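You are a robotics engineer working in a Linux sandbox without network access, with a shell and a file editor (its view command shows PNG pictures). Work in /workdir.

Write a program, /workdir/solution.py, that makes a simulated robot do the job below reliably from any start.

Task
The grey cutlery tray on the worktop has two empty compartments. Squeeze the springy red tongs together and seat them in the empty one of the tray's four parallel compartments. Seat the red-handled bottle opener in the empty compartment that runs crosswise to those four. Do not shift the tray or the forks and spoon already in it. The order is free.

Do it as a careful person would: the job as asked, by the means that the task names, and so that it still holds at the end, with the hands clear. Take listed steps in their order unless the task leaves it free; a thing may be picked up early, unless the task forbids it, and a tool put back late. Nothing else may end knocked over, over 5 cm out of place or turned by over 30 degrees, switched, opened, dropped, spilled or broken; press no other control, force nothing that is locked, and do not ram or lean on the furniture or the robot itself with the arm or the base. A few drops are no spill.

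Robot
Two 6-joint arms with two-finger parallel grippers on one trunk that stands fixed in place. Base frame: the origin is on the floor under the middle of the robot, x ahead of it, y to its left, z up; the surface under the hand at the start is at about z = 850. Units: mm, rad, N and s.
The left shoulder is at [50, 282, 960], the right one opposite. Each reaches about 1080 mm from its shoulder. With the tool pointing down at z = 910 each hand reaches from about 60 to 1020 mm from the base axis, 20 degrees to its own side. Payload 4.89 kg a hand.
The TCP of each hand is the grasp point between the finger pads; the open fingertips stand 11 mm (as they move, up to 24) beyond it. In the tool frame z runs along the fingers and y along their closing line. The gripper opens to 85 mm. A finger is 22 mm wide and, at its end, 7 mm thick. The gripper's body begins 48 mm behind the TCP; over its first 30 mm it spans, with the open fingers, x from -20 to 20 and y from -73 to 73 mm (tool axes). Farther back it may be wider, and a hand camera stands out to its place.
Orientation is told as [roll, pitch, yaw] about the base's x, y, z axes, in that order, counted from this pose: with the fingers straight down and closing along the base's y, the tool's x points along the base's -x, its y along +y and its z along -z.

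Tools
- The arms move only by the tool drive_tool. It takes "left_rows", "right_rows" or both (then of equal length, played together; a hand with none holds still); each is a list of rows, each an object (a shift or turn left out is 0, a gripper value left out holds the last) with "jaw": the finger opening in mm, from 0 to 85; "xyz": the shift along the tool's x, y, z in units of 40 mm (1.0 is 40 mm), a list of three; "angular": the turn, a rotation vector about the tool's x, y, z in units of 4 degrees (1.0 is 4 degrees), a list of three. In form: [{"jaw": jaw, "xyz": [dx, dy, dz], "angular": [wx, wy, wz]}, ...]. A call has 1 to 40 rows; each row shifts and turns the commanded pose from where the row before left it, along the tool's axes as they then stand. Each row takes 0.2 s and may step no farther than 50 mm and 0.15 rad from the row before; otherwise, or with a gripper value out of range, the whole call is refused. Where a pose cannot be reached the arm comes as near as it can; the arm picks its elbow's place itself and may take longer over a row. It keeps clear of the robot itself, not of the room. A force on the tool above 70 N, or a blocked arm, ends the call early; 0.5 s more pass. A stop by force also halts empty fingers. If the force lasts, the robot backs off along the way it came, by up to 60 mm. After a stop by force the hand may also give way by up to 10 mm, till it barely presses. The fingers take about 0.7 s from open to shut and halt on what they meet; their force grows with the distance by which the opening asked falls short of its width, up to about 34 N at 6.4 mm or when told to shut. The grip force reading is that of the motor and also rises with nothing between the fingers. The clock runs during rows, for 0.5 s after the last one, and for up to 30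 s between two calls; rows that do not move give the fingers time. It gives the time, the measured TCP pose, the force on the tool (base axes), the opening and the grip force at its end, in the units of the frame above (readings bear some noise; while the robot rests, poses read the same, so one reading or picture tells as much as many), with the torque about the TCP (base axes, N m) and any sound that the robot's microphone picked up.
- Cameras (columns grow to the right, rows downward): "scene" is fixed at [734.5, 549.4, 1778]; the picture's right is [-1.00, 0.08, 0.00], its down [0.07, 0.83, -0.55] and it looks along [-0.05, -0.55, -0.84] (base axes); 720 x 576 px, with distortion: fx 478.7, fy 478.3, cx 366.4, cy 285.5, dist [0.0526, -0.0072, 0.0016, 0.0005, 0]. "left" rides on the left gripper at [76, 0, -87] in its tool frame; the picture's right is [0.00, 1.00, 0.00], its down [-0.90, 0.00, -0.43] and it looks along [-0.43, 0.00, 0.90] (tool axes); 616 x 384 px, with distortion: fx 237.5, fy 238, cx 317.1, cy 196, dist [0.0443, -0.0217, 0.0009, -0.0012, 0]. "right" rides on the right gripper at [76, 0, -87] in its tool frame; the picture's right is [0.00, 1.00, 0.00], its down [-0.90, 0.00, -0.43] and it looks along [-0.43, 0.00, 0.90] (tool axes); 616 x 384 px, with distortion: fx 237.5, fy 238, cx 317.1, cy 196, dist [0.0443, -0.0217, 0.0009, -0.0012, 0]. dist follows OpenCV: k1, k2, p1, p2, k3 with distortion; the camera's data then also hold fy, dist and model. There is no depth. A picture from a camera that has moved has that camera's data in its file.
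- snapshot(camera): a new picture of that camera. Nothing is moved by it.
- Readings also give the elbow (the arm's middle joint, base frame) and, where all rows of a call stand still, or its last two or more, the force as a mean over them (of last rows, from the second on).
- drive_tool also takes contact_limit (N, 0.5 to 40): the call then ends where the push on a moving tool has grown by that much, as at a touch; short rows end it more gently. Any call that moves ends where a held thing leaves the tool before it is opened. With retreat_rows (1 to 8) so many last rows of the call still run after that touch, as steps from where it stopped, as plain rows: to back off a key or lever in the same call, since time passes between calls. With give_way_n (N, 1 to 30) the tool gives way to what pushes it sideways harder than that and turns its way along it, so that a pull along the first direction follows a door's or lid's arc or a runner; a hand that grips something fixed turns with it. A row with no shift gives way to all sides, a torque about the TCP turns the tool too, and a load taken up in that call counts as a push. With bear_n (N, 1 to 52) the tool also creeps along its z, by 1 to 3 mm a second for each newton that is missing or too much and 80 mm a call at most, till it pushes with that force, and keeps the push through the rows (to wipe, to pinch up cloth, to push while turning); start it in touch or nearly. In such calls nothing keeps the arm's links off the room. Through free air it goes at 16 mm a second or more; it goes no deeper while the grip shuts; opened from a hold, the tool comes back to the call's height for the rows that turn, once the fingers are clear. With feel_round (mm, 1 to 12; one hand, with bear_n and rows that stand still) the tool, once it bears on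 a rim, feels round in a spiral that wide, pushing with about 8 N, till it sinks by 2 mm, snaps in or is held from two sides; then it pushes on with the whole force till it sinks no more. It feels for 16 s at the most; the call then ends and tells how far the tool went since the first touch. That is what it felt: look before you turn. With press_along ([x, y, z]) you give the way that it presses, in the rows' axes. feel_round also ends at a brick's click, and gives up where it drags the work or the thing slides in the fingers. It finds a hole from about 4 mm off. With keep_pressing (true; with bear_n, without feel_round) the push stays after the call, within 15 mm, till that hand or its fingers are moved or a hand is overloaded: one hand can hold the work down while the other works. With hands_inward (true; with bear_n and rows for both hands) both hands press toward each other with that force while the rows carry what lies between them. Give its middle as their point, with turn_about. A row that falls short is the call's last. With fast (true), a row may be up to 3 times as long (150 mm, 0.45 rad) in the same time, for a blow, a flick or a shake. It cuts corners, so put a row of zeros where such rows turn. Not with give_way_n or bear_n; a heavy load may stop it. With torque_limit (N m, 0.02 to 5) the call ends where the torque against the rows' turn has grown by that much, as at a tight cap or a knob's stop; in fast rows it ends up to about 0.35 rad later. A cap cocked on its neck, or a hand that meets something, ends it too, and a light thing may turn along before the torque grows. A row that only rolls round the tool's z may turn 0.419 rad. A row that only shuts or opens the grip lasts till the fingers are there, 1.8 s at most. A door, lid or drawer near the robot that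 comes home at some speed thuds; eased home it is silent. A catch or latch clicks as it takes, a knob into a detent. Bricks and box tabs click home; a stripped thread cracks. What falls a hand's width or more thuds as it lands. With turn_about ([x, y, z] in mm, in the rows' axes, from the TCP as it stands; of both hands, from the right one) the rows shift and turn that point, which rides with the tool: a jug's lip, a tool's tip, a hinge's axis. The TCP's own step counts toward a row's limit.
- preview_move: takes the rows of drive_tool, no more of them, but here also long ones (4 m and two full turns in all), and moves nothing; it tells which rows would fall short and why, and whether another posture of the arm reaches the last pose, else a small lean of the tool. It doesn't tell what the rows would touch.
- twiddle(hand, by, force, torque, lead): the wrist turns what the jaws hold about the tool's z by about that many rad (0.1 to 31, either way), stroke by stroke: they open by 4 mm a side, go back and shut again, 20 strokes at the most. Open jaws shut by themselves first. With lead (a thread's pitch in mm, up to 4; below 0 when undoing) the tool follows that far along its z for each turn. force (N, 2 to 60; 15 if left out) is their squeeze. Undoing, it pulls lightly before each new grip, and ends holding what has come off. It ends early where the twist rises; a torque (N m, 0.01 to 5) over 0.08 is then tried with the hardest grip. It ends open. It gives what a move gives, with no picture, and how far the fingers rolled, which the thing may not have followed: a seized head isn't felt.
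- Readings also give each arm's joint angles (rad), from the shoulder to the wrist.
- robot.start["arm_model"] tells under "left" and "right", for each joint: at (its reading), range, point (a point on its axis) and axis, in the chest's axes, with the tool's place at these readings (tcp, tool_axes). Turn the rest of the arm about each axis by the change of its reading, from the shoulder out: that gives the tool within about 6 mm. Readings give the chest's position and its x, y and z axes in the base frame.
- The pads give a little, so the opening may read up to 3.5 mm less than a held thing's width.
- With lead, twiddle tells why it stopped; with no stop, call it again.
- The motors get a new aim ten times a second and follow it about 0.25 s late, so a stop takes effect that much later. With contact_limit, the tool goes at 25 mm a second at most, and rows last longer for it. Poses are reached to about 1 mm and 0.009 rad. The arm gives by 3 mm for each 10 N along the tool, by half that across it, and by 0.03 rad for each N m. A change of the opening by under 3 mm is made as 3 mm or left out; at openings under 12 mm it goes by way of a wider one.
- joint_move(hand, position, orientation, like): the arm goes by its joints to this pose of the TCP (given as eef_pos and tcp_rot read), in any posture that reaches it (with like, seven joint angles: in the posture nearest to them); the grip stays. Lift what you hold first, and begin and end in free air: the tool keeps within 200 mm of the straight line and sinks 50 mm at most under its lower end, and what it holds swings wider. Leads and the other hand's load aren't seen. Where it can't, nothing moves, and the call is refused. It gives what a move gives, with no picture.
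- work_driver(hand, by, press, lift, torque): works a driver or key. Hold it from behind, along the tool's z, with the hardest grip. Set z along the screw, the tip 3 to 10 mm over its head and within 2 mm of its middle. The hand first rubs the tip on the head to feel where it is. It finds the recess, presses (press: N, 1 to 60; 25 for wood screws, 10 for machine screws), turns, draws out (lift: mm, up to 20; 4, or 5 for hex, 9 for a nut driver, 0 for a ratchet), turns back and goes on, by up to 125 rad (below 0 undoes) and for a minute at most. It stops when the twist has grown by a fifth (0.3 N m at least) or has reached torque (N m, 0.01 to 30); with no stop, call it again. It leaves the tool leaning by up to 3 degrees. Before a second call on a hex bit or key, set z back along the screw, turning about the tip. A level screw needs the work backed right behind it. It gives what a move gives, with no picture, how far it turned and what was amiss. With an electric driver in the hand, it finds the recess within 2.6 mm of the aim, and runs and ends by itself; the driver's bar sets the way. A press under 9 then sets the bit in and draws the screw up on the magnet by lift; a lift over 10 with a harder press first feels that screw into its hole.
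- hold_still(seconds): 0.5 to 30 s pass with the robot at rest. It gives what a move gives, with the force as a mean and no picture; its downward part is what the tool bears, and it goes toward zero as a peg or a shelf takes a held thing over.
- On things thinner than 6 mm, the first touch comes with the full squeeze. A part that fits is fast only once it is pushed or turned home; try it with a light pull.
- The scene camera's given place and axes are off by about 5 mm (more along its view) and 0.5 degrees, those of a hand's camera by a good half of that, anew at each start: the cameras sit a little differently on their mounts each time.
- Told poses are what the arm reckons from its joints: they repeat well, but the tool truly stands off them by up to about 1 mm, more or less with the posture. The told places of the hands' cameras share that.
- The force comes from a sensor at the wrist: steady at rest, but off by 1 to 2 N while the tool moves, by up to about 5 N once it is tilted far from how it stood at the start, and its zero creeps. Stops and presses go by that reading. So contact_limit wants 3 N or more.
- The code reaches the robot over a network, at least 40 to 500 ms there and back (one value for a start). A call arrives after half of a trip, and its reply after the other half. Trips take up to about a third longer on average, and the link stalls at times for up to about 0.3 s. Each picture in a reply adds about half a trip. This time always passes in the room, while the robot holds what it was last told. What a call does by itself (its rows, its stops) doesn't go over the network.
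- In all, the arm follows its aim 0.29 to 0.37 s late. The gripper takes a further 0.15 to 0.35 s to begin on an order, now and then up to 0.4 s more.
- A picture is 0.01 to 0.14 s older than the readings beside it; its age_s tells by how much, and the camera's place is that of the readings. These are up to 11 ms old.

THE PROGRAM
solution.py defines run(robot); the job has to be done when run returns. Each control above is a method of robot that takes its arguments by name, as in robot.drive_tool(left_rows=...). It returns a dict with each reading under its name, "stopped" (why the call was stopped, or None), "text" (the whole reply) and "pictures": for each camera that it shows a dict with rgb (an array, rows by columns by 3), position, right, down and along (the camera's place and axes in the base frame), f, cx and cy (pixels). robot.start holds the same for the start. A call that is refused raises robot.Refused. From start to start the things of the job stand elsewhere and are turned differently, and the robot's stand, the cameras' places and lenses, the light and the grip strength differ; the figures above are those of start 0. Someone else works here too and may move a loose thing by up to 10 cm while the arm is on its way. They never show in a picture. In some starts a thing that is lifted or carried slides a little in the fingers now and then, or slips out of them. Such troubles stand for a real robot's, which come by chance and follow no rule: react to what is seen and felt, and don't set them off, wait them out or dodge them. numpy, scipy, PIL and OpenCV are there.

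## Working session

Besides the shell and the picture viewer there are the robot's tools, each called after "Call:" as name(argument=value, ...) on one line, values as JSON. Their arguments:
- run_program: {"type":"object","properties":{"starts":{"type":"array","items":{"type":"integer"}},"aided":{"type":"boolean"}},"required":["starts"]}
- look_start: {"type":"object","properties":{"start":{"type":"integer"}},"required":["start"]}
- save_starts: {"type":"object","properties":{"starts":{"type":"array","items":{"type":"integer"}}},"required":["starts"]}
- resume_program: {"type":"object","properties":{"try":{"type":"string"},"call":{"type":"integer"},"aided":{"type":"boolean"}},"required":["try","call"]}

Start 0 reads:
t: 0.0
left_eef_pos: [593.5, 246.5, 1125.4]
left_tcp_rot: [0.0, 0.0, 0.0]
left_contact_force: [0.0, 0.0, 0.0]
left_moment: [0.0, 0.0, 0.0]
left_grip_width: 85.2
left_gripper_force: 0.1
left_joint angles: [0.073, 0.126, 0.0, 1.48, 1.606, 1.571, 0.073]
left_elbow: [113.0, 409.1, 1382.2]
right_eef_pos: [526.1, -194.6, 1137.6]
right_tcp_rot: [0.0, 0.002, -0.001]
right_contact_force: [0.0, 0.0, 0.0]
right_moment: [0.0, 0.0, 0.0]
right_grip_width: 85.2
right_gripper_force: 0.0
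right_joint angles: [0.188, 0.021, 0.0, 1.564, 1.583, 1.571, 0.19]
right_elbow: [67.0, -411.8, 1385.0]
chest position: [0.1, 0.1, 960.1]
chest axes: [[1.0, -0.0002, 0.0], [0.0002, 1.0, 0.0], [0.0, 0.0, 1.0]]
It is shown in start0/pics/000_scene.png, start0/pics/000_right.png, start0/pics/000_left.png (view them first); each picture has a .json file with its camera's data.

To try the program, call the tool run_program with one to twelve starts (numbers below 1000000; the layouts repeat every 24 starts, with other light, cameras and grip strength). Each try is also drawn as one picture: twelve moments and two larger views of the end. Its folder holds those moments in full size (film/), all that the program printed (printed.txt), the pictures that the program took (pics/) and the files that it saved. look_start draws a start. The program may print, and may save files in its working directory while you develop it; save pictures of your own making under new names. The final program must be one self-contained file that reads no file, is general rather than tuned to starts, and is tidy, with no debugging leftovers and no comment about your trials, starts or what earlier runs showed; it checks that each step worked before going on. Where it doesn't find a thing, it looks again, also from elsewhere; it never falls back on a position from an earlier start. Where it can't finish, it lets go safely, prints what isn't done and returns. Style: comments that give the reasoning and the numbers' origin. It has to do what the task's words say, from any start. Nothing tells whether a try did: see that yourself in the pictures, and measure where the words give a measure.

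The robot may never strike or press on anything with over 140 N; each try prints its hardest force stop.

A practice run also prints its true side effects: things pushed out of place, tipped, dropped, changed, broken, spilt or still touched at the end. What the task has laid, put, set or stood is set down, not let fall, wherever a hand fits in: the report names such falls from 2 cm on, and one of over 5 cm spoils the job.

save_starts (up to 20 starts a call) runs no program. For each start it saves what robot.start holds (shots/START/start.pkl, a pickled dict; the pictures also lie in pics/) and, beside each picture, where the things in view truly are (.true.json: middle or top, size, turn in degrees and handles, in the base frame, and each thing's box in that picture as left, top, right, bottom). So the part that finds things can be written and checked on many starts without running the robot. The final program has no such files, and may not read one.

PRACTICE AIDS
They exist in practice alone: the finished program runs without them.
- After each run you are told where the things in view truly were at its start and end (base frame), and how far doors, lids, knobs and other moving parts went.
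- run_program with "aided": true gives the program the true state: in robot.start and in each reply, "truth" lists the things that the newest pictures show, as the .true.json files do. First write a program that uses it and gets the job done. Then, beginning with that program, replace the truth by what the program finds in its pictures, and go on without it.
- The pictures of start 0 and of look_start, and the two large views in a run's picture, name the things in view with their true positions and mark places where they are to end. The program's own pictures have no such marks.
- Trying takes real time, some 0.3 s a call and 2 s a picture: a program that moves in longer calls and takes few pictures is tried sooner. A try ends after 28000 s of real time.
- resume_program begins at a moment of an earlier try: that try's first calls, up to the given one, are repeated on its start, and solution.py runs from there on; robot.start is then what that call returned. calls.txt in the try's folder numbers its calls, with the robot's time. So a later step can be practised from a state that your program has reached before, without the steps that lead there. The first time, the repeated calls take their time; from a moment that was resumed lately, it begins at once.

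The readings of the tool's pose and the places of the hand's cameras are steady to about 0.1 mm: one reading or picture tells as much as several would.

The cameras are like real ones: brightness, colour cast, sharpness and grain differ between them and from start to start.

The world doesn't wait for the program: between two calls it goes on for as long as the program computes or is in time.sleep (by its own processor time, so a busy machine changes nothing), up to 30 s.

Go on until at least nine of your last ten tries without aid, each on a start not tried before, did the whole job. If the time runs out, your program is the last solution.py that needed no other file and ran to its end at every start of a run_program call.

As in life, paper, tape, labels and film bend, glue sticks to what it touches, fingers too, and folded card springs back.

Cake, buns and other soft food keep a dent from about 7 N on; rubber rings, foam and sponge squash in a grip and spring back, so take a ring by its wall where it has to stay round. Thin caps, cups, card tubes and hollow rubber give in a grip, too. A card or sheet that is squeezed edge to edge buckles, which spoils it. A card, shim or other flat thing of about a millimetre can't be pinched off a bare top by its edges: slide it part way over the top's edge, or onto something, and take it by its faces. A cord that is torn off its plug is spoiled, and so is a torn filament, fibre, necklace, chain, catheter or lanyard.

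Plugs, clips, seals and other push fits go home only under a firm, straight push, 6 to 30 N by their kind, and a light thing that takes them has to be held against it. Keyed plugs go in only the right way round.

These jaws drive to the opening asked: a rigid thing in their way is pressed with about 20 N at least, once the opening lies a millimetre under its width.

```bash
cd /workdir; ls -laR . | head -50; cat start0/pics/*.json; nproc; free -g; python3 -c "import cv2, scipy, numpy; print(cv2.__version__, scipy.__version__, numpy.__version__)"
```

```text
.:
total 16
drwxr-xr-x  4 agent agent 4096 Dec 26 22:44 .
drwxr-xr-x 22 root  root  4096 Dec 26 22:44 ..
drwxr-xr-x  2 agent agent 4096 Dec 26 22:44 pics
drwxr-xr-x  3 agent agent 4096 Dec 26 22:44 start0

./pics:
total 8
drwxr-xr-x 2 agent agent 4096 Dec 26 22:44 .
drwxr-xr-x 4 agent agent 4096 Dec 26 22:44 ..

./start0:
total 12
drwxr-xr-x 3 agent agent 4096 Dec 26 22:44 .
drwxr-xr-x 4 agent agent 4096 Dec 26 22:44 ..
drwxr-xr-x 2 agent agent 4096 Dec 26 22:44 pics

./start0/pics:
total 1184
drwxr-xr-x 2 agent agent   4096 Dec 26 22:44 .
drwxr-xr-x 3 agent agent   4096 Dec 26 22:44 ..
-rw-r--r-- 1 agent agent    274 Jan  1  1970 000_left.json
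-rw-r--r-- 1 agent agent 341895 Jan  1  1970 000_left.png
-rw-r--r-- 1 agent agent    271 Jan  1  1970 000_right.json
-rw-r--r-- 1 agent agent 329943 Jan  1  1970 000_right.png
-rw-r--r-- 1 agent agent    273 Jan  1  1970 000_scene.json
-rw-r--r-- 1 agent agent 514802 Jan  1  1970 000_scene.png
{"position": [517.8, 247.0, 1213.0], "right": [-0.0002, 1.0, -0.0004], "down": [0.9027, 0.0003, 0.4304], "along": [0.4304, -0.0003, -0.9027], "f": 237.5, "cx": 317.1, "cy": 196.0, "fy": 238.0, "dist": [0.0443, -0.0217, 0.0009, -0.0012, 0], "model": "radial", "age_s": 0.022}{"position": [450.2, -194.0, 1224.4], "right": [0.0019, 1.0, 0.0], "down": [0.9031, -0.0018, 0.4295], "along": [0.4295, -0.0009, -0.9031], "f": 237.5, "cx": 317.1, "cy": 196.0, "fy": 238.0, "dist": [0.0443, -0.0217, 0.0009, -0.0012, 0], "model": "radial", "age_s": 0.023}{"position": [734.5, 549.4, 1778.0], "right": [-0.9966, 0.0829, 0.0], "down": [0.0694, 0.8343, -0.547], "along": [-0.0454, -0.5451, -0.8372], "f": 478.7, "cx": 366.4, "cy": 285.5, "fy": 478.3, "dist": [0.0526, -0.0072, 0.0016, 0.0005, 0], "model": "radial", "age_s": 0.021}2
               total        used        free      shared  buff/cache   available
Mem:               3           0           3           0           0           3
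Swap:              0           0           0
4.12.0 1.16.1 2.3.5
```

View /workdir/start0/pics/000_scene.png

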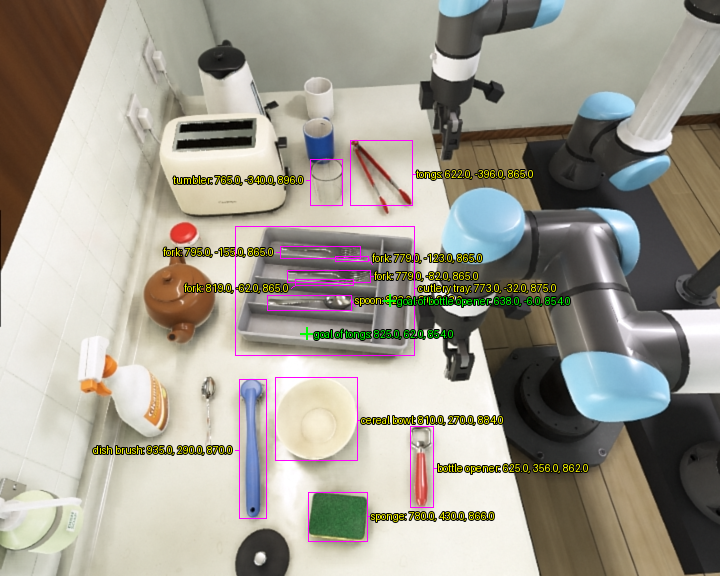

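View /workdir/start0/pics/000_right.png

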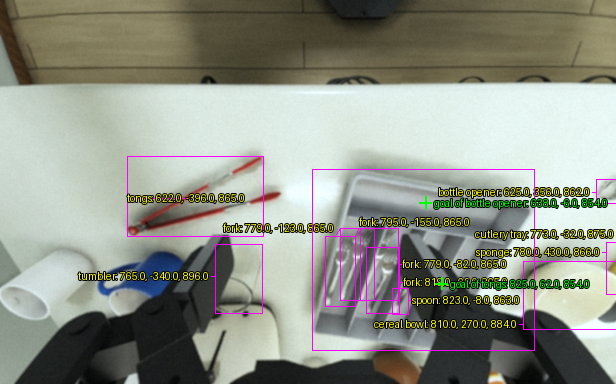

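View /workdir/start0/pics/000_left.png

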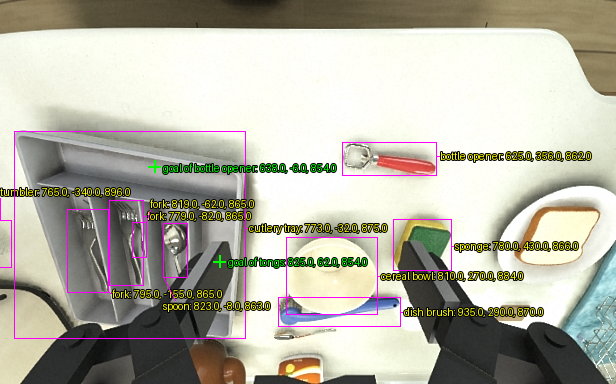

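Call:
save_starts(starts=[0,1,2,3,4,5,6,7,8,9,10,11,12,13,14,15,16,17,18,19])

```text
shots/0: start.pkl, pics/000_scene.true.json, pics/000_right.true.json, pics/000_left.true.json
shots/1: start.pkl, pics/000_scene.true.json, pics/000_right.true.json, pics/000_left.true.json
shots/2: start.pkl, pics/000_scene.true.json, pics/000_right.true.json, pics/000_left.true.json
shots/3: start.pkl, pics/000_scene.true.json, pics/000_right.true.json, pics/000_left.true.json
shots/4: start.pkl, pics/000_scene.true.json, pics/000_right.true.json, pics/000_left.true.json
shots/5: start.pkl, pics/000_scene.true.json, pics/000_right.true.json, pics/000_left.true.json
shots/6: start.pkl, pics/000_scene.true.json, pics/000_right.true.json, pics/000_left.true.json
shots/7: start.pkl, pics/000_scene.true.json, pics/000_right.true.json, pics/000_left.true.json
shots/8: start.pkl, pics/000_scene.true.json, pics/000_right.true.json, pics/000_left.true.json
shots/9: start.pkl, pics/000_scene.true.json, pics/000_right.true.json, pics/000_left.true.json
shots/10: start.pkl, pics/000_scene.true.json, pics/000_right.true.json, pics/000_left.true.json
shots/11: start.pkl, pics/000_scene.true.json, pics/000_right.true.json, pics/000_left.true.json
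shots/12: start.pkl, pics/000_scene.true.json, pics/000_right.true.json, pics/000_left.true.json
shots/13: start.pkl, pics/000_scene.true.json, pics/000_right.true.json, pics/000_left.true.json
shots/14: start.pkl, pics/000_scene.true.json, pics/000_right.true.json, pics/000_left.true.json
shots/15: start.pkl, pics/000_scene.true.json, pics/000_right.true.json, pics/000_left.true.json
shots/16: start.pkl, pics/000_scene.true.json, pics/000_right.true.json, pics/000_left.true.json
shots/17: start.pkl, pics/000_scene.true.json, pics/000_right.true.json, pics/000_left.true.json
shots/18: start.pkl, pics/000_scene.true.json, pics/000_right.true.json, pics/000_left.true.json
shots/19: start.pkl, pics/000_scene.true.json, pics/000_right.true.json, pics/000_left.true.json
```

```bash
cd /workdir; ls shots/0 shots/0/pics; cat shots/0/pics/000_scene.true.json; echo; python3 -c "
import pickle
d=pickle.load(open('shots/0/start.pkl','rb'))
for k,v in d.items():
    if k=='pictures':
        for c,p in v.items(): print(c,{a:(b if a!='rgb' else b.shape) for a,b in p.items()})
    else: print(k,repr(v))
"
```

```text
shots/0:
pics
start.pkl

shots/0/pics:
000_left.json
000_left.png
000_left.true.json
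000_right.json
000_right.png
000_right.true.json
000_scene.json
000_scene.png
000_scene.true.json
{"time_s": 0.0, "things": [{"name": "tongs", "centre": [622.0, -396.0, 865.0], "size": [269.0, 45.0, 30.0], "yaw": 111.0, "tilt": 0, "foot_top_z": [850.0, 880.0], "handles": [[647.0, -420.0, 865.0]], "box": [350, 140, 412, 205]}, {"name": "cutlery tray", "top": [825.0, 62.0, 854.0], "size": [58.0, 266.0], "yaw": 79.0}, {"name": "bottle opener", "centre": [625.0, 356.0, 862.0], "size": [140.0, 41.0, 23.0], "yaw": -98.0, "tilt": 0, "foot_top_z": [850.0, 873.0], "handles": [[630.0, 387.0, 861.0]], "box": [410, 426, 433, 507]}, {"name": "cutlery tray", "top": [638.0, -6.0, 854.0], "size": [262.0, 56.0], "yaw": 79.0}, {"name": "cereal bowl", "centre": [810.0, 270.0, 884.0], "size": [150.0, 148.0, 68.0], "yaw": -90.0, "tilt": 0, "foot_top_z": [850.0, 918.0], "box": [275, 377, 357, 460]}, {"name": "sponge", "centre": [780.0, 430.0, 866.0], "corners": [[829.0, 452.0, 853.0], [741.0, 467.0, 853.0], [731.0, 408.0, 867.0], [819.0, 393.0, 879.0]], "top_z": 882.0, "box": [308, 492, 367, 541]}, {"name": "fork", "centre": [779.0, -123.0, 865.0], "size": [195.0, 25.0, 22.0], "yaw": 169.0, "tilt": 0, "foot_top_z": [854.0, 876.0], "handles": [[806.0, -128.0, 861.0]], "box": [335, 256, 368, 261]}, {"name": "fork", "centre": [795.0, -155.0, 865.0], "size": [195.0, 25.0, 22.0], "yaw": 169.0, "tilt": 0, "foot_top_z": [854.0, 876.0], "handles": [[822.0, -160.0, 861.0]], "box": [280, 246, 360, 258]}, {"name": "fork", "centre": [779.0, -82.0, 865.0], "size": [195.0, 25.0, 22.0], "yaw": 169.0, "tilt": 0, "foot_top_z": [854.0, 876.0], "handles": [[805.0, -87.0, 861.0]], "box": [287, 270, 370, 282]}, {"name": "tumbler", "centre": [765.0, -340.0, 896.0], "size": [80.0, 78.0, 92.0], "yaw": -90.0, "tilt":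 0, "foot_top_z": [850.0, 942.0], "box": [310, 159, 342, 205]}, {"name": "cutlery tray", "centre": [773.0, -32.0, 875.0], "size": [290.0, 360.0, 50.0], "yaw": 79.0, "tilt": 0, "foot_top_z": [850.0, 900.0], "box": [235, 226, 414, 355]}, {"name": "fork", "centre": [819.0, -62.0, 865.0], "size": [195.0, 25.0, 22.0], "yaw": 169.0, "tilt": 0, "foot_top_z": [854.0, 876.0], "handles": [[846.0, -67.0, 861.0]], "box": [295, 279, 353, 285]}, {"name": "spoon", "centre": [823.0, -8.0, 863.0], "size": [189.0, 39.0, 18.0], "yaw": 171.0, "tilt": 0, "foot_top_z": [854.0, 872.0], "handles": [[849.0, -12.0, 862.0]], "box": [267, 295, 351, 310]}, {"name": "dish brush", "centre": [935.0, 290.0, 870.0], "size": [250.0, 50.0, 39.0], "yaw": -87.0, "tilt": 0, "foot_top_z": [850.0, 889.0], "handles": [[931.0, 355.0, 863.0]], "box": [239, 379, 266, 518]}]}
stopped None
text 't: 0.0\nleft_eef_pos: [593.5, 246.5, 1125.4]\nleft_tcp_rot: [0.0, 0.0, 0.0]\nleft_contact_force: [0.0, 0.0, 0.0]\nleft_moment: [0.0, 0.0, 0.0]\nleft_grip_width: 85.2\nleft_gripper_force: 0.1\nleft_joint angles: [0.073, 0.126, 0.0, 1.48, 1.606, 1.571, 0.073]\nleft_elbow: [113.0, 409.1, 1382.2]\nright_eef_pos: [526.1, -194.6, 1137.6]\nright_tcp_rot: [0.0, 0.002, -0.001]\nright_contact_force: [0.0, 0.0, 0.0]\nright_moment: [0.0, 0.0, 0.0]\nright_grip_width: 85.2\nright_gripper_force: 0.0\nright_joint angles: [0.188, 0.021, 0.0, 1.564, 1.583, 1.571, 0.19]\nright_elbow: [67.0, -411.8, 1385.0]\nchest position: [0.1, 0.1, 960.1]\nchest axes: [[1.0, -0.0002, 0.0], [0.0002, 1.0, 0.0], [0.0, 0.0, 1.0]]'
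t 0.0
left_eef_pos [593.5, 246.5, 1125.4]
left_tcp_rot [0.0, 0.0, 0.0]
left_contact_force [0.0, 0.0, 0.0]
left_moment [0.0, 0.0, 0.0]
left_grip_width 85.2
left_gripper_force 0.1
left_joint angles [0.073, 0.126, 0.0, 1.48, 1.606, 1.571, 0.073]
left_elbow [113.0, 409.1, 1382.2]
right_eef_pos [526.1, -194.6, 1137.6]
right_tcp_rot [0.0, 0.002, -0.001]
right_contact_force [0.0, 0.0, 0.0]
right_moment [0.0, 0.0, 0.0]
right_grip_width 85.2
right_gripper_force 0.0
right_joint angles [0.188, 0.021, 0.0, 1.564, 1.583, 1.571, 0.19]
right_elbow [67.0, -411.8, 1385.0]
chest position [0.1, 0.1, 960.1]
chest axes [[1.0, -0.0002, 0.0], [0.0002, 1.0, 0.0], [0.0, 0.0, 1.0]]
scene {'position': array([ 734.5,  549.4, 1778. ]), 'right': array([-0.9966,  0.0829,  0.    ]), 'down': array([ 0.0694,  0.8343, -0.547 ]), 'along': array([-0.0454, -0.5451, -0.8372]), 'f': 478.7, 'cx': 366.4, 'cy': 285.5, 'fy': 478.3, 'dist': array([ 0.0526, -0.0072,  0.0016,  0.0005,  0.    ]), 'model': 'radial', 'age_s': 0.021, 'rgb': (576, 720, 3)}
right {'position': array([ 450.2, -194. , 1224.4]), 'right': array([0.0019, 1.    , 0.    ]), 'down': array([ 0.9031, -0.0018,  0.4295]), 'along': array([ 4.295e-01, -9.000e-04, -9.031e-01]), 'f': 237.5, 'cx': 317.1, 'cy': 196.0, 'fy': 238.0, 'dist': array([ 0.0443, -0.0217,  0.0009, -0.0012,  0.    ]), 'model': 'radial', 'age_s': 0.023, 'rgb': (384, 616, 3)}
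left {'position': array([ 517.8,  247. , 1213. ]), 'right': array([-2.e-04,  1.e+00, -4.e-04]), 'down': array([9.027e-01, 3.000e-04, 4.304e-01]), 'along': array([ 4.304e-01, -3.000e-04, -9.027e-01]), 'f': 237.5, 'cx': 317.1, 'cy': 196.0, 'fy': 238.0, 'dist': array([ 0.0443, -0.0217,  0.0009, -0.0012,  0.    ]), 'model': 'radial', 'age_s': 0.022, 'rgb': (384, 616, 3)}
arm_model {'left': {'at': [0.07313, 0.12584, 0.0, 1.48074, 1.60623, 1.57045, 0.07383], 'range': [[-2.96706, 2.96706], [-1.65806, 1.95477], [0.0, 0.0], [0.03491, 2.86234], [-1.15192, 4.76475], [-2.96706, 2.96706], [-3.05433, 3.05433]], 'point': [[60.0, 420.0, 0.0], [49.9, 282.4, 0.0], [49.9, 282.4, 0.0], [112.7, 409.1, 421.6], [503.4, 380.5, 407.6], [494.1, 253.8, 407.6], [593.8, 246.5, 307.6]], 'axis': [[0.0, 0.0, -1.0], [0.0731, 0.9973, 0.0], [0.0, 0.0, 0.0], [0.0731, 0.9973, 0.0], [-0.0731, -0.9973, 0.0], [0.9973, -0.0731, -0.0004], [0.0004, 0.0004, 1.0]], 'slides': [False, False, False, False, False, False, False], 'tcp': [593.7, 246.4, 165.5], 'tool_axes': [[-1.0, -0.0006, 0.0004], [-0.0006, 1.0, -0.0004], [-0.0004, -0.0004, -1.0]]}, 'right': {'at': [0.18884, 0.02007, 0.0, 1.56364, 1.58266, 1.57045, 0.19024], 'range': [[-2.96706, 2.96706], [-1.65806, 1.95477], [0.0, 0.0], [0.03491, 2.86234], [-1.15192, 4.76475], [-2.96706, 2.96706], [-3.05433, 3.05433]], 'point': [[60.0, -420.0, 0.0], [34.1, -284.5, 0.0], [34.1, -284.5, 0.0], [67.1, -411.5, 424.9], [452.1, -338.0, 419.8], [428.3, -213.2, 419.8], [526.4, -194.4, 319.7]], 'axis': [[0.0, 0.0, 1.0], [-0.1877, 0.9822, 0.0], [0.0, 0.0, 0.0], [-0.1877, 0.9822, 0.0], [0.1877, -0.9822, 0.0], [-0.9822, -0.1877, 0.0011], [-0.0011, 0.0001, -1.0]], 'slides': [False, False, False, False, False, False, False], 'tcp': [526.2, -194.4, 177.7], 'tool_axes': [[-1.0, 0.0015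, 0.0011], [0.0015, 1.0, 0.0001], [-0.0011, 0.0001, -1.0]]}}
```

```bash
cd /workdir; mkdir -p dev; cat > dev/mont.py <<'E'
import pickle,sys,cv2,numpy as np
def load(s): return pickle.load(open(f'/workdir/shots/{s}/start.pkl','rb'))
if __name__=='__main__':
    cam=sys.argv[1]; out=sys.argv[2]; ss=[int(a) for a in sys.argv[3:]]
    ims=[]
    for s in ss:
        im=load(s)[cam]['rgb'][:,:,::-1].copy()
        cv2.putText(im,str(s),(5,25),0,0.9,(0,0,255),2)
        ims.append(im)
    n=2 if len(ims)<=4 else 3
    while len(ims)%n: ims.append(ims[0]*0)
    cv2.imwrite(out,np.vstack([np.hstack(ims[i:i+n]) for i in range(0,len(ims),n)]))
E
python3 dev/mont.py scene dev/m0.png 0 1 2 3 4 5; python3 dev/mont.py scene dev/m1.png 6 7 8 9 10 11;python3 dev/mont.py scene dev/m2.png 12 13 14 15 16 17
python3 - <<'E'
import json,pickle
for s in range(20):
    T={}
    for c in ['scene','left','right']:
        for t in json.load(open(f'/workdir/shots/{s}/pics/000_{c}.true.json'))['things']:
            T[(t['name'],str(t.get('centre',t.get('top'))))]=t
    d=pickle.load(open(f'/workdir/shots/{s}/start.pkl','rb'))
    print('---',s,d['left_eef_pos'],d['right_eef_pos'],d['scene']['position'],d['chest position'])
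    for k,t in T.items():
        if t['name'] in('tongs','bottle opener','cutlery tray'): print('  ',t['name'],t.get('centre',t.get('top')),t['size'],t['yaw'],t.get('handles',''))
    print('   ',[k[0] for k in T if k[0] not in('tongs','bottle opener','cutlery tray')])
E
```

```text
Traceback (most recent call last):
  File "/workdir/dev/mont.py", line 7, in <module>
    im=load(s)[cam]['rgb'][:,:,::-1].copy()
       ~~~~~~~^^^^^
KeyError: 'scene'
Traceback (most recent call last):
  File "/workdir/dev/mont.py", line 7, in <module>
    im=load(s)[cam]['rgb'][:,:,::-1].copy()
       ~~~~~~~^^^^^
KeyError: 'scene'
Traceback (most recent call last):
  File "/workdir/dev/mont.py", line 7, in <module>
    im=load(s)[cam]['rgb'][:,:,::-1].copy()
       ~~~~~~~^^^^^
KeyError: 'scene'
Traceback (most recent call last):
  File "<stdin>", line 8, in <module>
KeyError: 'scene'
```

View /workdir/dev/m0.png

```text
The path /workdir/dev/m0.png does not exist. Please provide a valid path.
```

View /workdir/dev/m1.png

```text
The path /workdir/dev/m1.png does not exist. Please provide a valid path.
```

View /workdir/dev/m2.png

```text
The path /workdir/dev/m2.png does not exist. Please provide a valid path.
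```

```bash
cd /workdir; sed -i "s/load(s)\[cam\]/load(s)['pictures'][cam]/" dev/mont.py
python3 dev/mont.py scene dev/m0.png 0 1 2 3 4 5; python3 dev/mont.py scene dev/m1.png 6 7 8 9 10 11;python3 dev/mont.py scene dev/m2.png 12 13 14 15 16 17
cat > dev/list.py <<'E'
import json,pickle,sys
for s in map(int,sys.argv[1:]):
    T={}
    for c in ['scene','left','right']:
        for t in json.load(open(f'/workdir/shots/{s}/pics/000_{c}.true.json'))['things']:
            T[(t['name'],str(t.get('centre',t.get('top'))))]=t
    d=pickle.load(open(f'/workdir/shots/{s}/start.pkl','rb'))
    print('---',s,d['left_eef_pos'],d['right_eef_pos'],d['pictures']['scene']['position'],d['chest position'])
    for k,t in T.items():
        if t['name'] in('tongs','bottle opener','cutlery tray'): print('  ',t['name'],t.get('centre',t.get('top')),t['size'],t['yaw'],t.get('handles',''))
    print('   ',[k[0] for k in T if k[0] not in('tongs','bottle opener','cutlery tray')])
E
python3 dev/list.py $(seq 0 19)
```

```text
--- 0 [593.5, 246.5, 1125.4] [526.1, -194.6, 1137.6] [ 734.5  549.4 1778. ] [0.1, 0.1, 960.1]
   tongs [622.0, -396.0, 865.0] [269.0, 45.0, 30.0] 111.0 [[647.0, -420.0, 865.0]]
   cutlery tray [825.0, 62.0, 854.0] [58.0, 266.0] 79.0 
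   bottle opener [625.0, 356.0, 862.0] [140.0, 41.0, 23.0] -98.0 [[630.0, 387.0, 861.0]]
   cutlery tray [638.0, -6.0, 854.0] [262.0, 56.0] 79.0 
   cutlery tray [773.0, -32.0, 875.0] [290.0, 360.0, 50.0] 79.0 
    ['cereal bowl', 'sponge', 'fork', 'fork', 'fork', 'tumbler', 'fork', 'spoon', 'dish brush']
--- 1 [619.9, 231.8, 1114.6] [527.5, -191.6, 1159.5] [1015.1 -486.5 1578.4] [0.0, 0.1, 960.0]
   tongs [698.0, -251.0, 865.0] [269.0, 45.0, 30.0] 0.0 [[666.0, -265.0, 865.0]]
   cutlery tray [649.0, 65.0, 854.0] [58.0, 266.0] 87.0 
   bottle opener [547.0, 262.0, 862.0] [140.0, 41.0, 23.0] -102.0 [[554.0, 292.0, 861.0]]
   cutlery tray [472.0, -27.0, 854.0] [262.0, 56.0] 87.0 
   cutlery tray [610.0, -35.0, 875.0] [290.0, 360.0, 50.0] 87.0 
    ['cereal bowl', 'sponge', 'fork', 'fork', 'fork', 'fork', 'spoon', 'dish brush', 'tumbler', 'sink plug', 'top left drawer']
--- 2 [582.0, 243.4, 1096.9] [664.0, -323.6, 1094.9] [ 608.2 1152.3 2249.5] [0.1, 0.2, 960.0]
   tongs [453.0, -273.0, 865.0] [269.0, 45.0, 30.0] -146.0 [[472.0, -244.0, 865.0]]
   cutlery tray [627.0, -122.0, 854.0] [58.0, 266.0] -90.0 
   bottle opener [520.0, 408.0, 862.0] [140.0, 41.0, 23.0] 14.0 [[490.0, 401.0, 861.0]]
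   cutlery tray [798.0, -20.0, 854.0] [262.0, 56.0] -90.0 
    ['tumbler', 'toaster cancel button', 'toaster browning dial', 'toaster lever', 'cereal bowl', 'mug', 'fork', 'toaster', 'fork', 'sponge', 'fork', 'dish brush']
--- 3 [564.7, 349.5, 1090.7] [588.3, -233.4, 1083.0] [ 988.1 -508.6 1626.6] [0.0, -0.2, 960.2]
   tongs [525.0, -363.0, 865.0] [269.0, 45.0, 30.0] -16.0 [[490.0, -368.0, 865.0]]
   cutlery tray [613.0, 112.0, 854.0] [58.0, 266.0] 99.0 
   bottle opener [456.0, 419.0, 862.0] [140.0, 41.0, 23.0] -71.0 [[446.0, 449.0, 861.0]]
   cutlery tray [460.0, -15.0, 854.0] [262.0, 56.0] 99.0 
   cutlery tray [596.0, 6.0, 875.0] [290.0, 360.0, 50.0] 99.0 
    ['tumbler', 'fork', 'fork', 'sponge', 'fork', 'cereal bowl', 'fork', 'toaster cancel button', 'spoon', 'mug', 'toaster lever']
--- 4 [630.5, 380.9, 1103.0] [525.2, -196.1, 1173.1] [ 478.8 -794.4 2103.7] [-0.2, 0.1, 959.9]
   tongs [566.0, -392.0, 865.0] [269.0, 45.0, 30.0] -55.0 [[536.0, -374.0, 865.0]]
   cutlery tray [738.0, -79.0, 854.0] [58.0, 266.0] -8.0 
   bottle opener [639.0, 488.0, 862.0] [140.0, 41.0, 23.0] -7.0 [[608.0, 492.0, 861.0]]
   cutlery tray [662.0, 105.0, 854.0] [262.0, 56.0] -8.0 
   cutlery tray [642.0, -31.0, 875.0] [290.0, 360.0, 50.0] -8.0 
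    ['cereal bowl', 'sponge', 'fork', 'fork', 'fork', 'fork', 'spoon', 'tumbler', 'dish brush', 'sink plug', 'top left drawer']
--- 5 [516.9, 218.1, 1163.5] [541.4, -144.4, 1107.5] [ 857.   685.1 1559.5] [0.1, 0.1, 960.0]
   tongs [545.0, -383.0, 865.0] [269.0, 45.0, 30.0] -84.0 [[527.0, -352.0, 865.0]]
   cutlery tray [606.0, 60.0, 854.0] [58.0, 266.0] 85.0 
   bottle opener [548.0, 397.0, 862.0] [140.0, 41.0, 23.0] -124.0 [[566.0, 423.0, 861.0]]
   cutlery tray [427.0, -27.0, 854.0] [262.0, 56.0] 85.0 
   cutlery tray [564.0, -39.0, 875.0] [290.0, 360.0, 50.0] 85.0 
    ['fork', 'fork', 'fork', 'fork', 'spoon', 'tumbler', 'cereal bowl', 'toaster cancel button', 'sponge', 'toaster browning dial']
--- 6 [534.4, 169.0, 1167.4] [521.3, -205.8, 1175.4] [ 884.7 -842.4 1941.2] [-0.1, 0.0, 960.1]
   tongs [530.0, -352.0, 865.0] [269.0, 45.0, 30.0] -154.0 [[552.0, -325.0, 865.0]]
   cutlery tray [677.0, -172.0, 854.0] [58.0, 266.0] -90.0 
   bottle opener [573.0, 358.0, 862.0] [140.0, 41.0, 23.0] -88.0 [[573.0, 389.0, 861.0]]
   cutlery tray [848.0, -70.0, 854.0] [262.0, 56.0] -90.0 
   cutlery tray [710.0, -70.0, 875.0] [290.0, 360.0, 50.0] -90.0 
    ['fork', 'cereal bowl', 'spoon', 'fork', 'fork', 'tumbler', 'fork', 'sponge']
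--- 7 [535.1, 165.3, 1103.7] [501.2, -251.4, 1174.8] [ 704.2  560.4 1816.2] [-0.3, 0.1, 960.2]
   tongs [537.0, -334.0, 865.0] [269.0, 45.0, 30.0] 98.0 [[556.0, -364.0, 865.0]]
   cutlery tray [665.0, -141.0, 854.0] [58.0, 266.0] -90.0 
   bottle opener [458.0, 384.0, 862.0] [140.0, 41.0, 23.0] -72.0 [[449.0, 414.0, 861.0]]
   cutlery tray [836.0, -40.0, 854.0] [262.0, 56.0] -90.0 
   cutlery tray [698.0, -39.0, 875.0] [290.0, 360.0, 50.0] -90.0 
    ['fork', 'fork', 'fork', 'cereal bowl', 'fork', 'spoon', 'tumbler', 'sponge', 'dish brush', 'mug', 'toaster cancel button']
--- 8 [546.0, 126.8, 1082.8] [564.5, -266.3, 1105.4] [ 853.3  621.2 1500.8] [-0.2, 0.1, 960.3]
   tongs [526.0, -398.0, 865.0] [269.0, 45.0, 30.0] -92.0 [[512.0, -365.0, 865.0]]
   cutlery tray [793.0, 43.0, 854.0] [58.0, 266.0] 98.0 
   bottle opener [507.0, 190.0, 862.0] [140.0, 41.0, 23.0] 60.0 [[491.0, 163.0, 861.0]]
   cutlery tray [638.0, -83.0, 854.0] [262.0, 56.0] 98.0 
   cutlery tray [775.0, -63.0, 875.0] [290.0, 360.0, 50.0] 98.0 
    ['tumbler', 'fork', 'fork', 'spoon', 'fork', 'cereal bowl', 'mug', 'toaster cancel button', 'fork', 'toaster browning dial', 'sponge']
--- 9 [523.7, 200.5, 1120.8] [581.6, -306.3, 1151.7] [ 800.2 -840.  1482.1] [0.1, 0.0, 960.0]
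   tongs [490.0, -371.0, 865.0] [269.0, 45.0, 30.0] 47.0 [[479.0, -404.0, 865.0]]
   cutlery tray [627.0, -72.0, 854.0] [58.0, 266.0] -90.0 
   bottle opener [484.0, 263.0, 862.0] [140.0, 41.0, 23.0] -160.0 [[514.0, 273.0, 861.0]]
   cutlery tray [798.0, 30.0, 854.0] [262.0, 56.0] -90.0 
   cutlery tray [660.0, 30.0, 875.0] [290.0, 360.0, 50.0] -90.0 
    ['tumbler', 'fork', 'fork', 'mug', 'fork', 'fork', 'toaster cancel button', 'cereal bowl', 'toaster browning dial', 'toaster lever', 'spoon']
--- 10 [550.5, 105.4, 1081.7] [517.5, -300.1, 1152.7] [ 963.9 -767.9 1718.7] [-0.0, 0.2, 960.1]
   tongs [541.0, -527.0, 865.0] [269.0, 45.0, 30.0] 136.0 [[574.0, -539.0, 865.0]]
   cutlery tray [727.0, -172.0, 854.0] [58.0, 266.0] -90.0 
   bottle opener [541.0, 202.0, 862.0] [140.0, 41.0, 23.0] 112.0 [[552.0, 173.0, 861.0]]
   cutlery tray [898.0, -70.0, 854.0] [262.0, 56.0] -90.0 
   cutlery tray [760.0, -70.0, 875.0] [290.0, 360.0, 50.0] -90.0 
    ['fork', 'fork', 'fork', 'fork', 'cereal bowl', 'spoon', 'tumbler', 'sponge', 'mug']
--- 11 [514.7, 220.1, 1077.4] [515.5, -219.4, 1110.5] [ 883.9 -618.7 1734.7] [0.0, 0.1, 959.8]
   tongs [556.0, -429.0, 865.0] [269.0, 45.0, 30.0] -96.0 [[545.0, -395.0, 865.0]]
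   cutlery tray [590.0, 67.0, 854.0] [58.0, 266.0] 105.0 
   bottle opener [524.0, 459.0, 862.0] [140.0, 41.0, 23.0] -16.0 [[494.0, 468.0, 861.0]]
   cutlery tray [450.0, -75.0, 854.0] [262.0, 56.0] 105.0 
   cutlery tray [584.0, -40.0, 875.0] [290.0, 360.0, 50.0] 105.0 
    ['cereal bowl', 'fork', 'fork', 'fork', 'tumbler', 'fork', 'spoon', 'sponge', 'toaster cancel button', 'dish brush', 'toaster browning dial']
--- 12 [543.7, 137.1, 1117.5] [486.9, -276.9, 1109.3] [ 926.9 -710.1 1631.2] [0.0, 0.0, 959.9]
   tongs [463.0, -437.0, 865.0] [269.0, 45.0, 30.0] -113.0 [[462.0, -402.0, 864.0]]
   cutlery tray [737.0, -108.0, 854.0] [58.0, 266.0] 8.0 
   bottle opener [520.0, 226.0, 862.0] [140.0, 41.0, 23.0] -37.0 [[495.0, 245.0, 861.0]]
   cutlery tray [612.0, 48.0, 854.0] [262.0, 56.0] 8.0 
   cutlery tray [631.0, -89.0, 875.0] [290.0, 360.0, 50.0] 8.0 
    ['fork', 'fork', 'fork', 'fork', 'cereal bowl', 'tumbler', 'spoon', 'sponge', 'toaster cancel button', 'mug', 'dish brush']
--- 13 [549.0, 113.9, 1123.1] [569.8, -314.4, 1104.7] [ 770.4 -622.1 1662.4] [0.2, 0.0, 959.8]
   tongs [514.0, -355.0, 865.0] [269.0, 45.0, 30.0] 150.0 [[549.0, -359.0, 865.0]]
   cutlery tray [550.0, -194.0, 854.0] [58.0, 266.0] -88.0 
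   bottle opener [574.0, 288.0, 862.0] [140.0, 41.0, 23.0] 10.0 [[543.0, 283.0, 861.0]]
   cutlery tray [717.0, -85.0, 854.0] [262.0, 56.0] -88.0 
   cutlery tray [579.0, -91.0, 875.0] [290.0, 360.0, 50.0] -88.0 
    ['tumbler', 'fork', 'fork', 'fork', 'spoon', 'fork', 'cereal bowl', 'toaster cancel button', 'mug', 'toaster browning dial', 'toaster lever']
--- 14 [601.9, 239.9, 1153.6] [520.7, -207.8, 1174.0] [ 901.8 -520.7 1780.6] [-0.0, 0.0, 960.0]
   tongs [608.0, -295.0, 865.0] [269.0, 45.0, 30.0] -77.0 [[587.0, -267.0, 865.0]]
   cutlery tray [727.0, -72.0, 854.0] [58.0, 266.0] -90.0 
   bottle opener [532.0, 364.0, 862.0] [140.0, 41.0, 23.0] -180.0 [[563.0, 364.0, 861.0]]
   cutlery tray [898.0, 30.0, 854.0] [262.0, 56.0] -90.0 
   cutlery tray [760.0, 30.0, 875.0] [290.0, 360.0, 50.0] -90.0 
    ['fork', 'cereal bowl', 'fork', 'fork', 'fork', 'tumbler', 'spoon', 'sponge', 'dish brush']
--- 15 [500.9, 252.4, 1155.3] [487.5, -276.3, 1183.9] [ 559.6 -654.9 1719.9] [-0.0, -0.1, 959.9]
   tongs [594.0, -315.0, 865.0] [269.0, 45.0, 30.0] -99.0 [[585.0, -282.0, 865.0]]
   cutlery tray [677.0, -122.0, 854.0] [58.0, 266.0] -90.0 
   bottle opener [560.0, 363.0, 862.0] [140.0, 41.0, 23.0] 170.0 [[591.0, 357.0, 861.0]]
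   cutlery tray [848.0, -20.0, 854.0] [262.0, 56.0] -90.0 
    ['cereal bowl', 'fork', 'tumbler', 'fork', 'sponge', 'fork', 'fork', 'mug', 'spoon']
--- 16 [540.0, 150.9, 1087.3] [481.9, -286.0, 1168.4] [ 810.3 -882.2 1783. ] [-0.0, 0.1, 959.9]
   tongs [615.0, -235.0, 865.0] [269.0, 45.0, 30.0] 0.0 [[583.0, -250.0, 865.0]]
   cutlery tray [677.0, -122.0, 854.0] [58.0, 266.0] -90.0 
   bottle opener [562.0, 213.0, 862.0] [140.0, 41.0, 23.0] 161.0 [[591.0, 203.0, 861.0]]
   cutlery tray [848.0, -20.0, 854.0] [262.0, 56.0] -90.0 
   cutlery tray [710.0, -20.0, 875.0] [290.0, 360.0, 50.0] -90.0 
    ['fork', 'fork', 'fork', 'fork', 'cereal bowl', 'spoon', 'tumbler', 'sponge', 'dish brush', 'mug', 'toaster cancel button']
--- 17 [623.8, 281.4, 1141.2] [539.5, -152.4, 1080.5] [1091.9 -606.8 1572.9] [-0.3, -0.0, 959.9]
   tongs [553.0, -311.0, 865.0] [269.0, 45.0, 30.0] -58.0 [[524.0, -292.0, 865.0]]
   cutlery tray [727.0, -72.0, 854.0] [58.0, 266.0] -90.0 
   bottle opener [534.0, 376.0, 862.0] [140.0, 41.0, 23.0] -61.0 [[519.0, 404.0, 861.0]]
   cutlery tray [898.0, 30.0, 854.0] [262.0, 56.0] -90.0 
   cutlery tray [760.0, 30.0, 875.0] [290.0, 360.0, 50.0] -90.0 
    ['cereal bowl', 'tumbler', 'fork', 'spoon', 'fork', 'fork', 'sponge', 'fork', 'toaster cancel button', 'dish brush', 'mug']
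--- 18 [540.2, 148.4, 1172.1] [617.4, -361.2, 1084.5] [ 842.6 -827.3 1534.5] [-0.0, -0.1, 960.0]
   tongs [461.0, -390.0, 865.0] [269.0, 45.0, 30.0] 65.0 [[460.0, -425.0, 865.0]]
   cutlery tray [677.0, -172.0, 854.0] [58.0, 266.0] -90.0 
   bottle opener [538.0, 317.0, 862.0] [140.0, 41.0, 23.0] 22.0 [[509.0, 305.0, 861.0]]
   cutlery tray [848.0, -70.0, 854.0] [262.0, 56.0] -90.0 
   cutlery tray [710.0, -70.0, 875.0] [290.0, 360.0, 50.0] -90.0 
    ['tumbler', 'toaster cancel button', 'mug', 'toaster browning dial', 'toaster lever', 'spoon', 'fork', 'cereal bowl', 'fork', 'toaster', 'fork']
--- 19 [610.7, 234.5, 1091.0] [517.7, -214.6, 1147.0] [1084.  -553.1 1686.7] [-0.1, -0.0, 960.1]
   tongs [588.0, -366.0, 865.0] [269.0, 45.0, 30.0] 67.0 [[588.0, -401.0, 865.0]]
   cutlery tray [791.0, 102.0, 854.0] [58.0, 266.0] 99.0 
   bottle opener [511.0, 294.0, 862.0] [140.0, 41.0, 23.0] -62.0 [[497.0, 322.0, 861.0]]
   cutlery tray [639.0, -27.0, 854.0] [262.0, 56.0] 99.0 
   cutlery tray [775.0, -4.0, 875.0] [290.0, 360.0, 50.0] 99.0 
    ['cereal bowl', 'spoon', 'tumbler', 'sponge', 'fork', 'dish brush', 'fork', 'fork', 'fork', 'top left drawer', 'mug']
```

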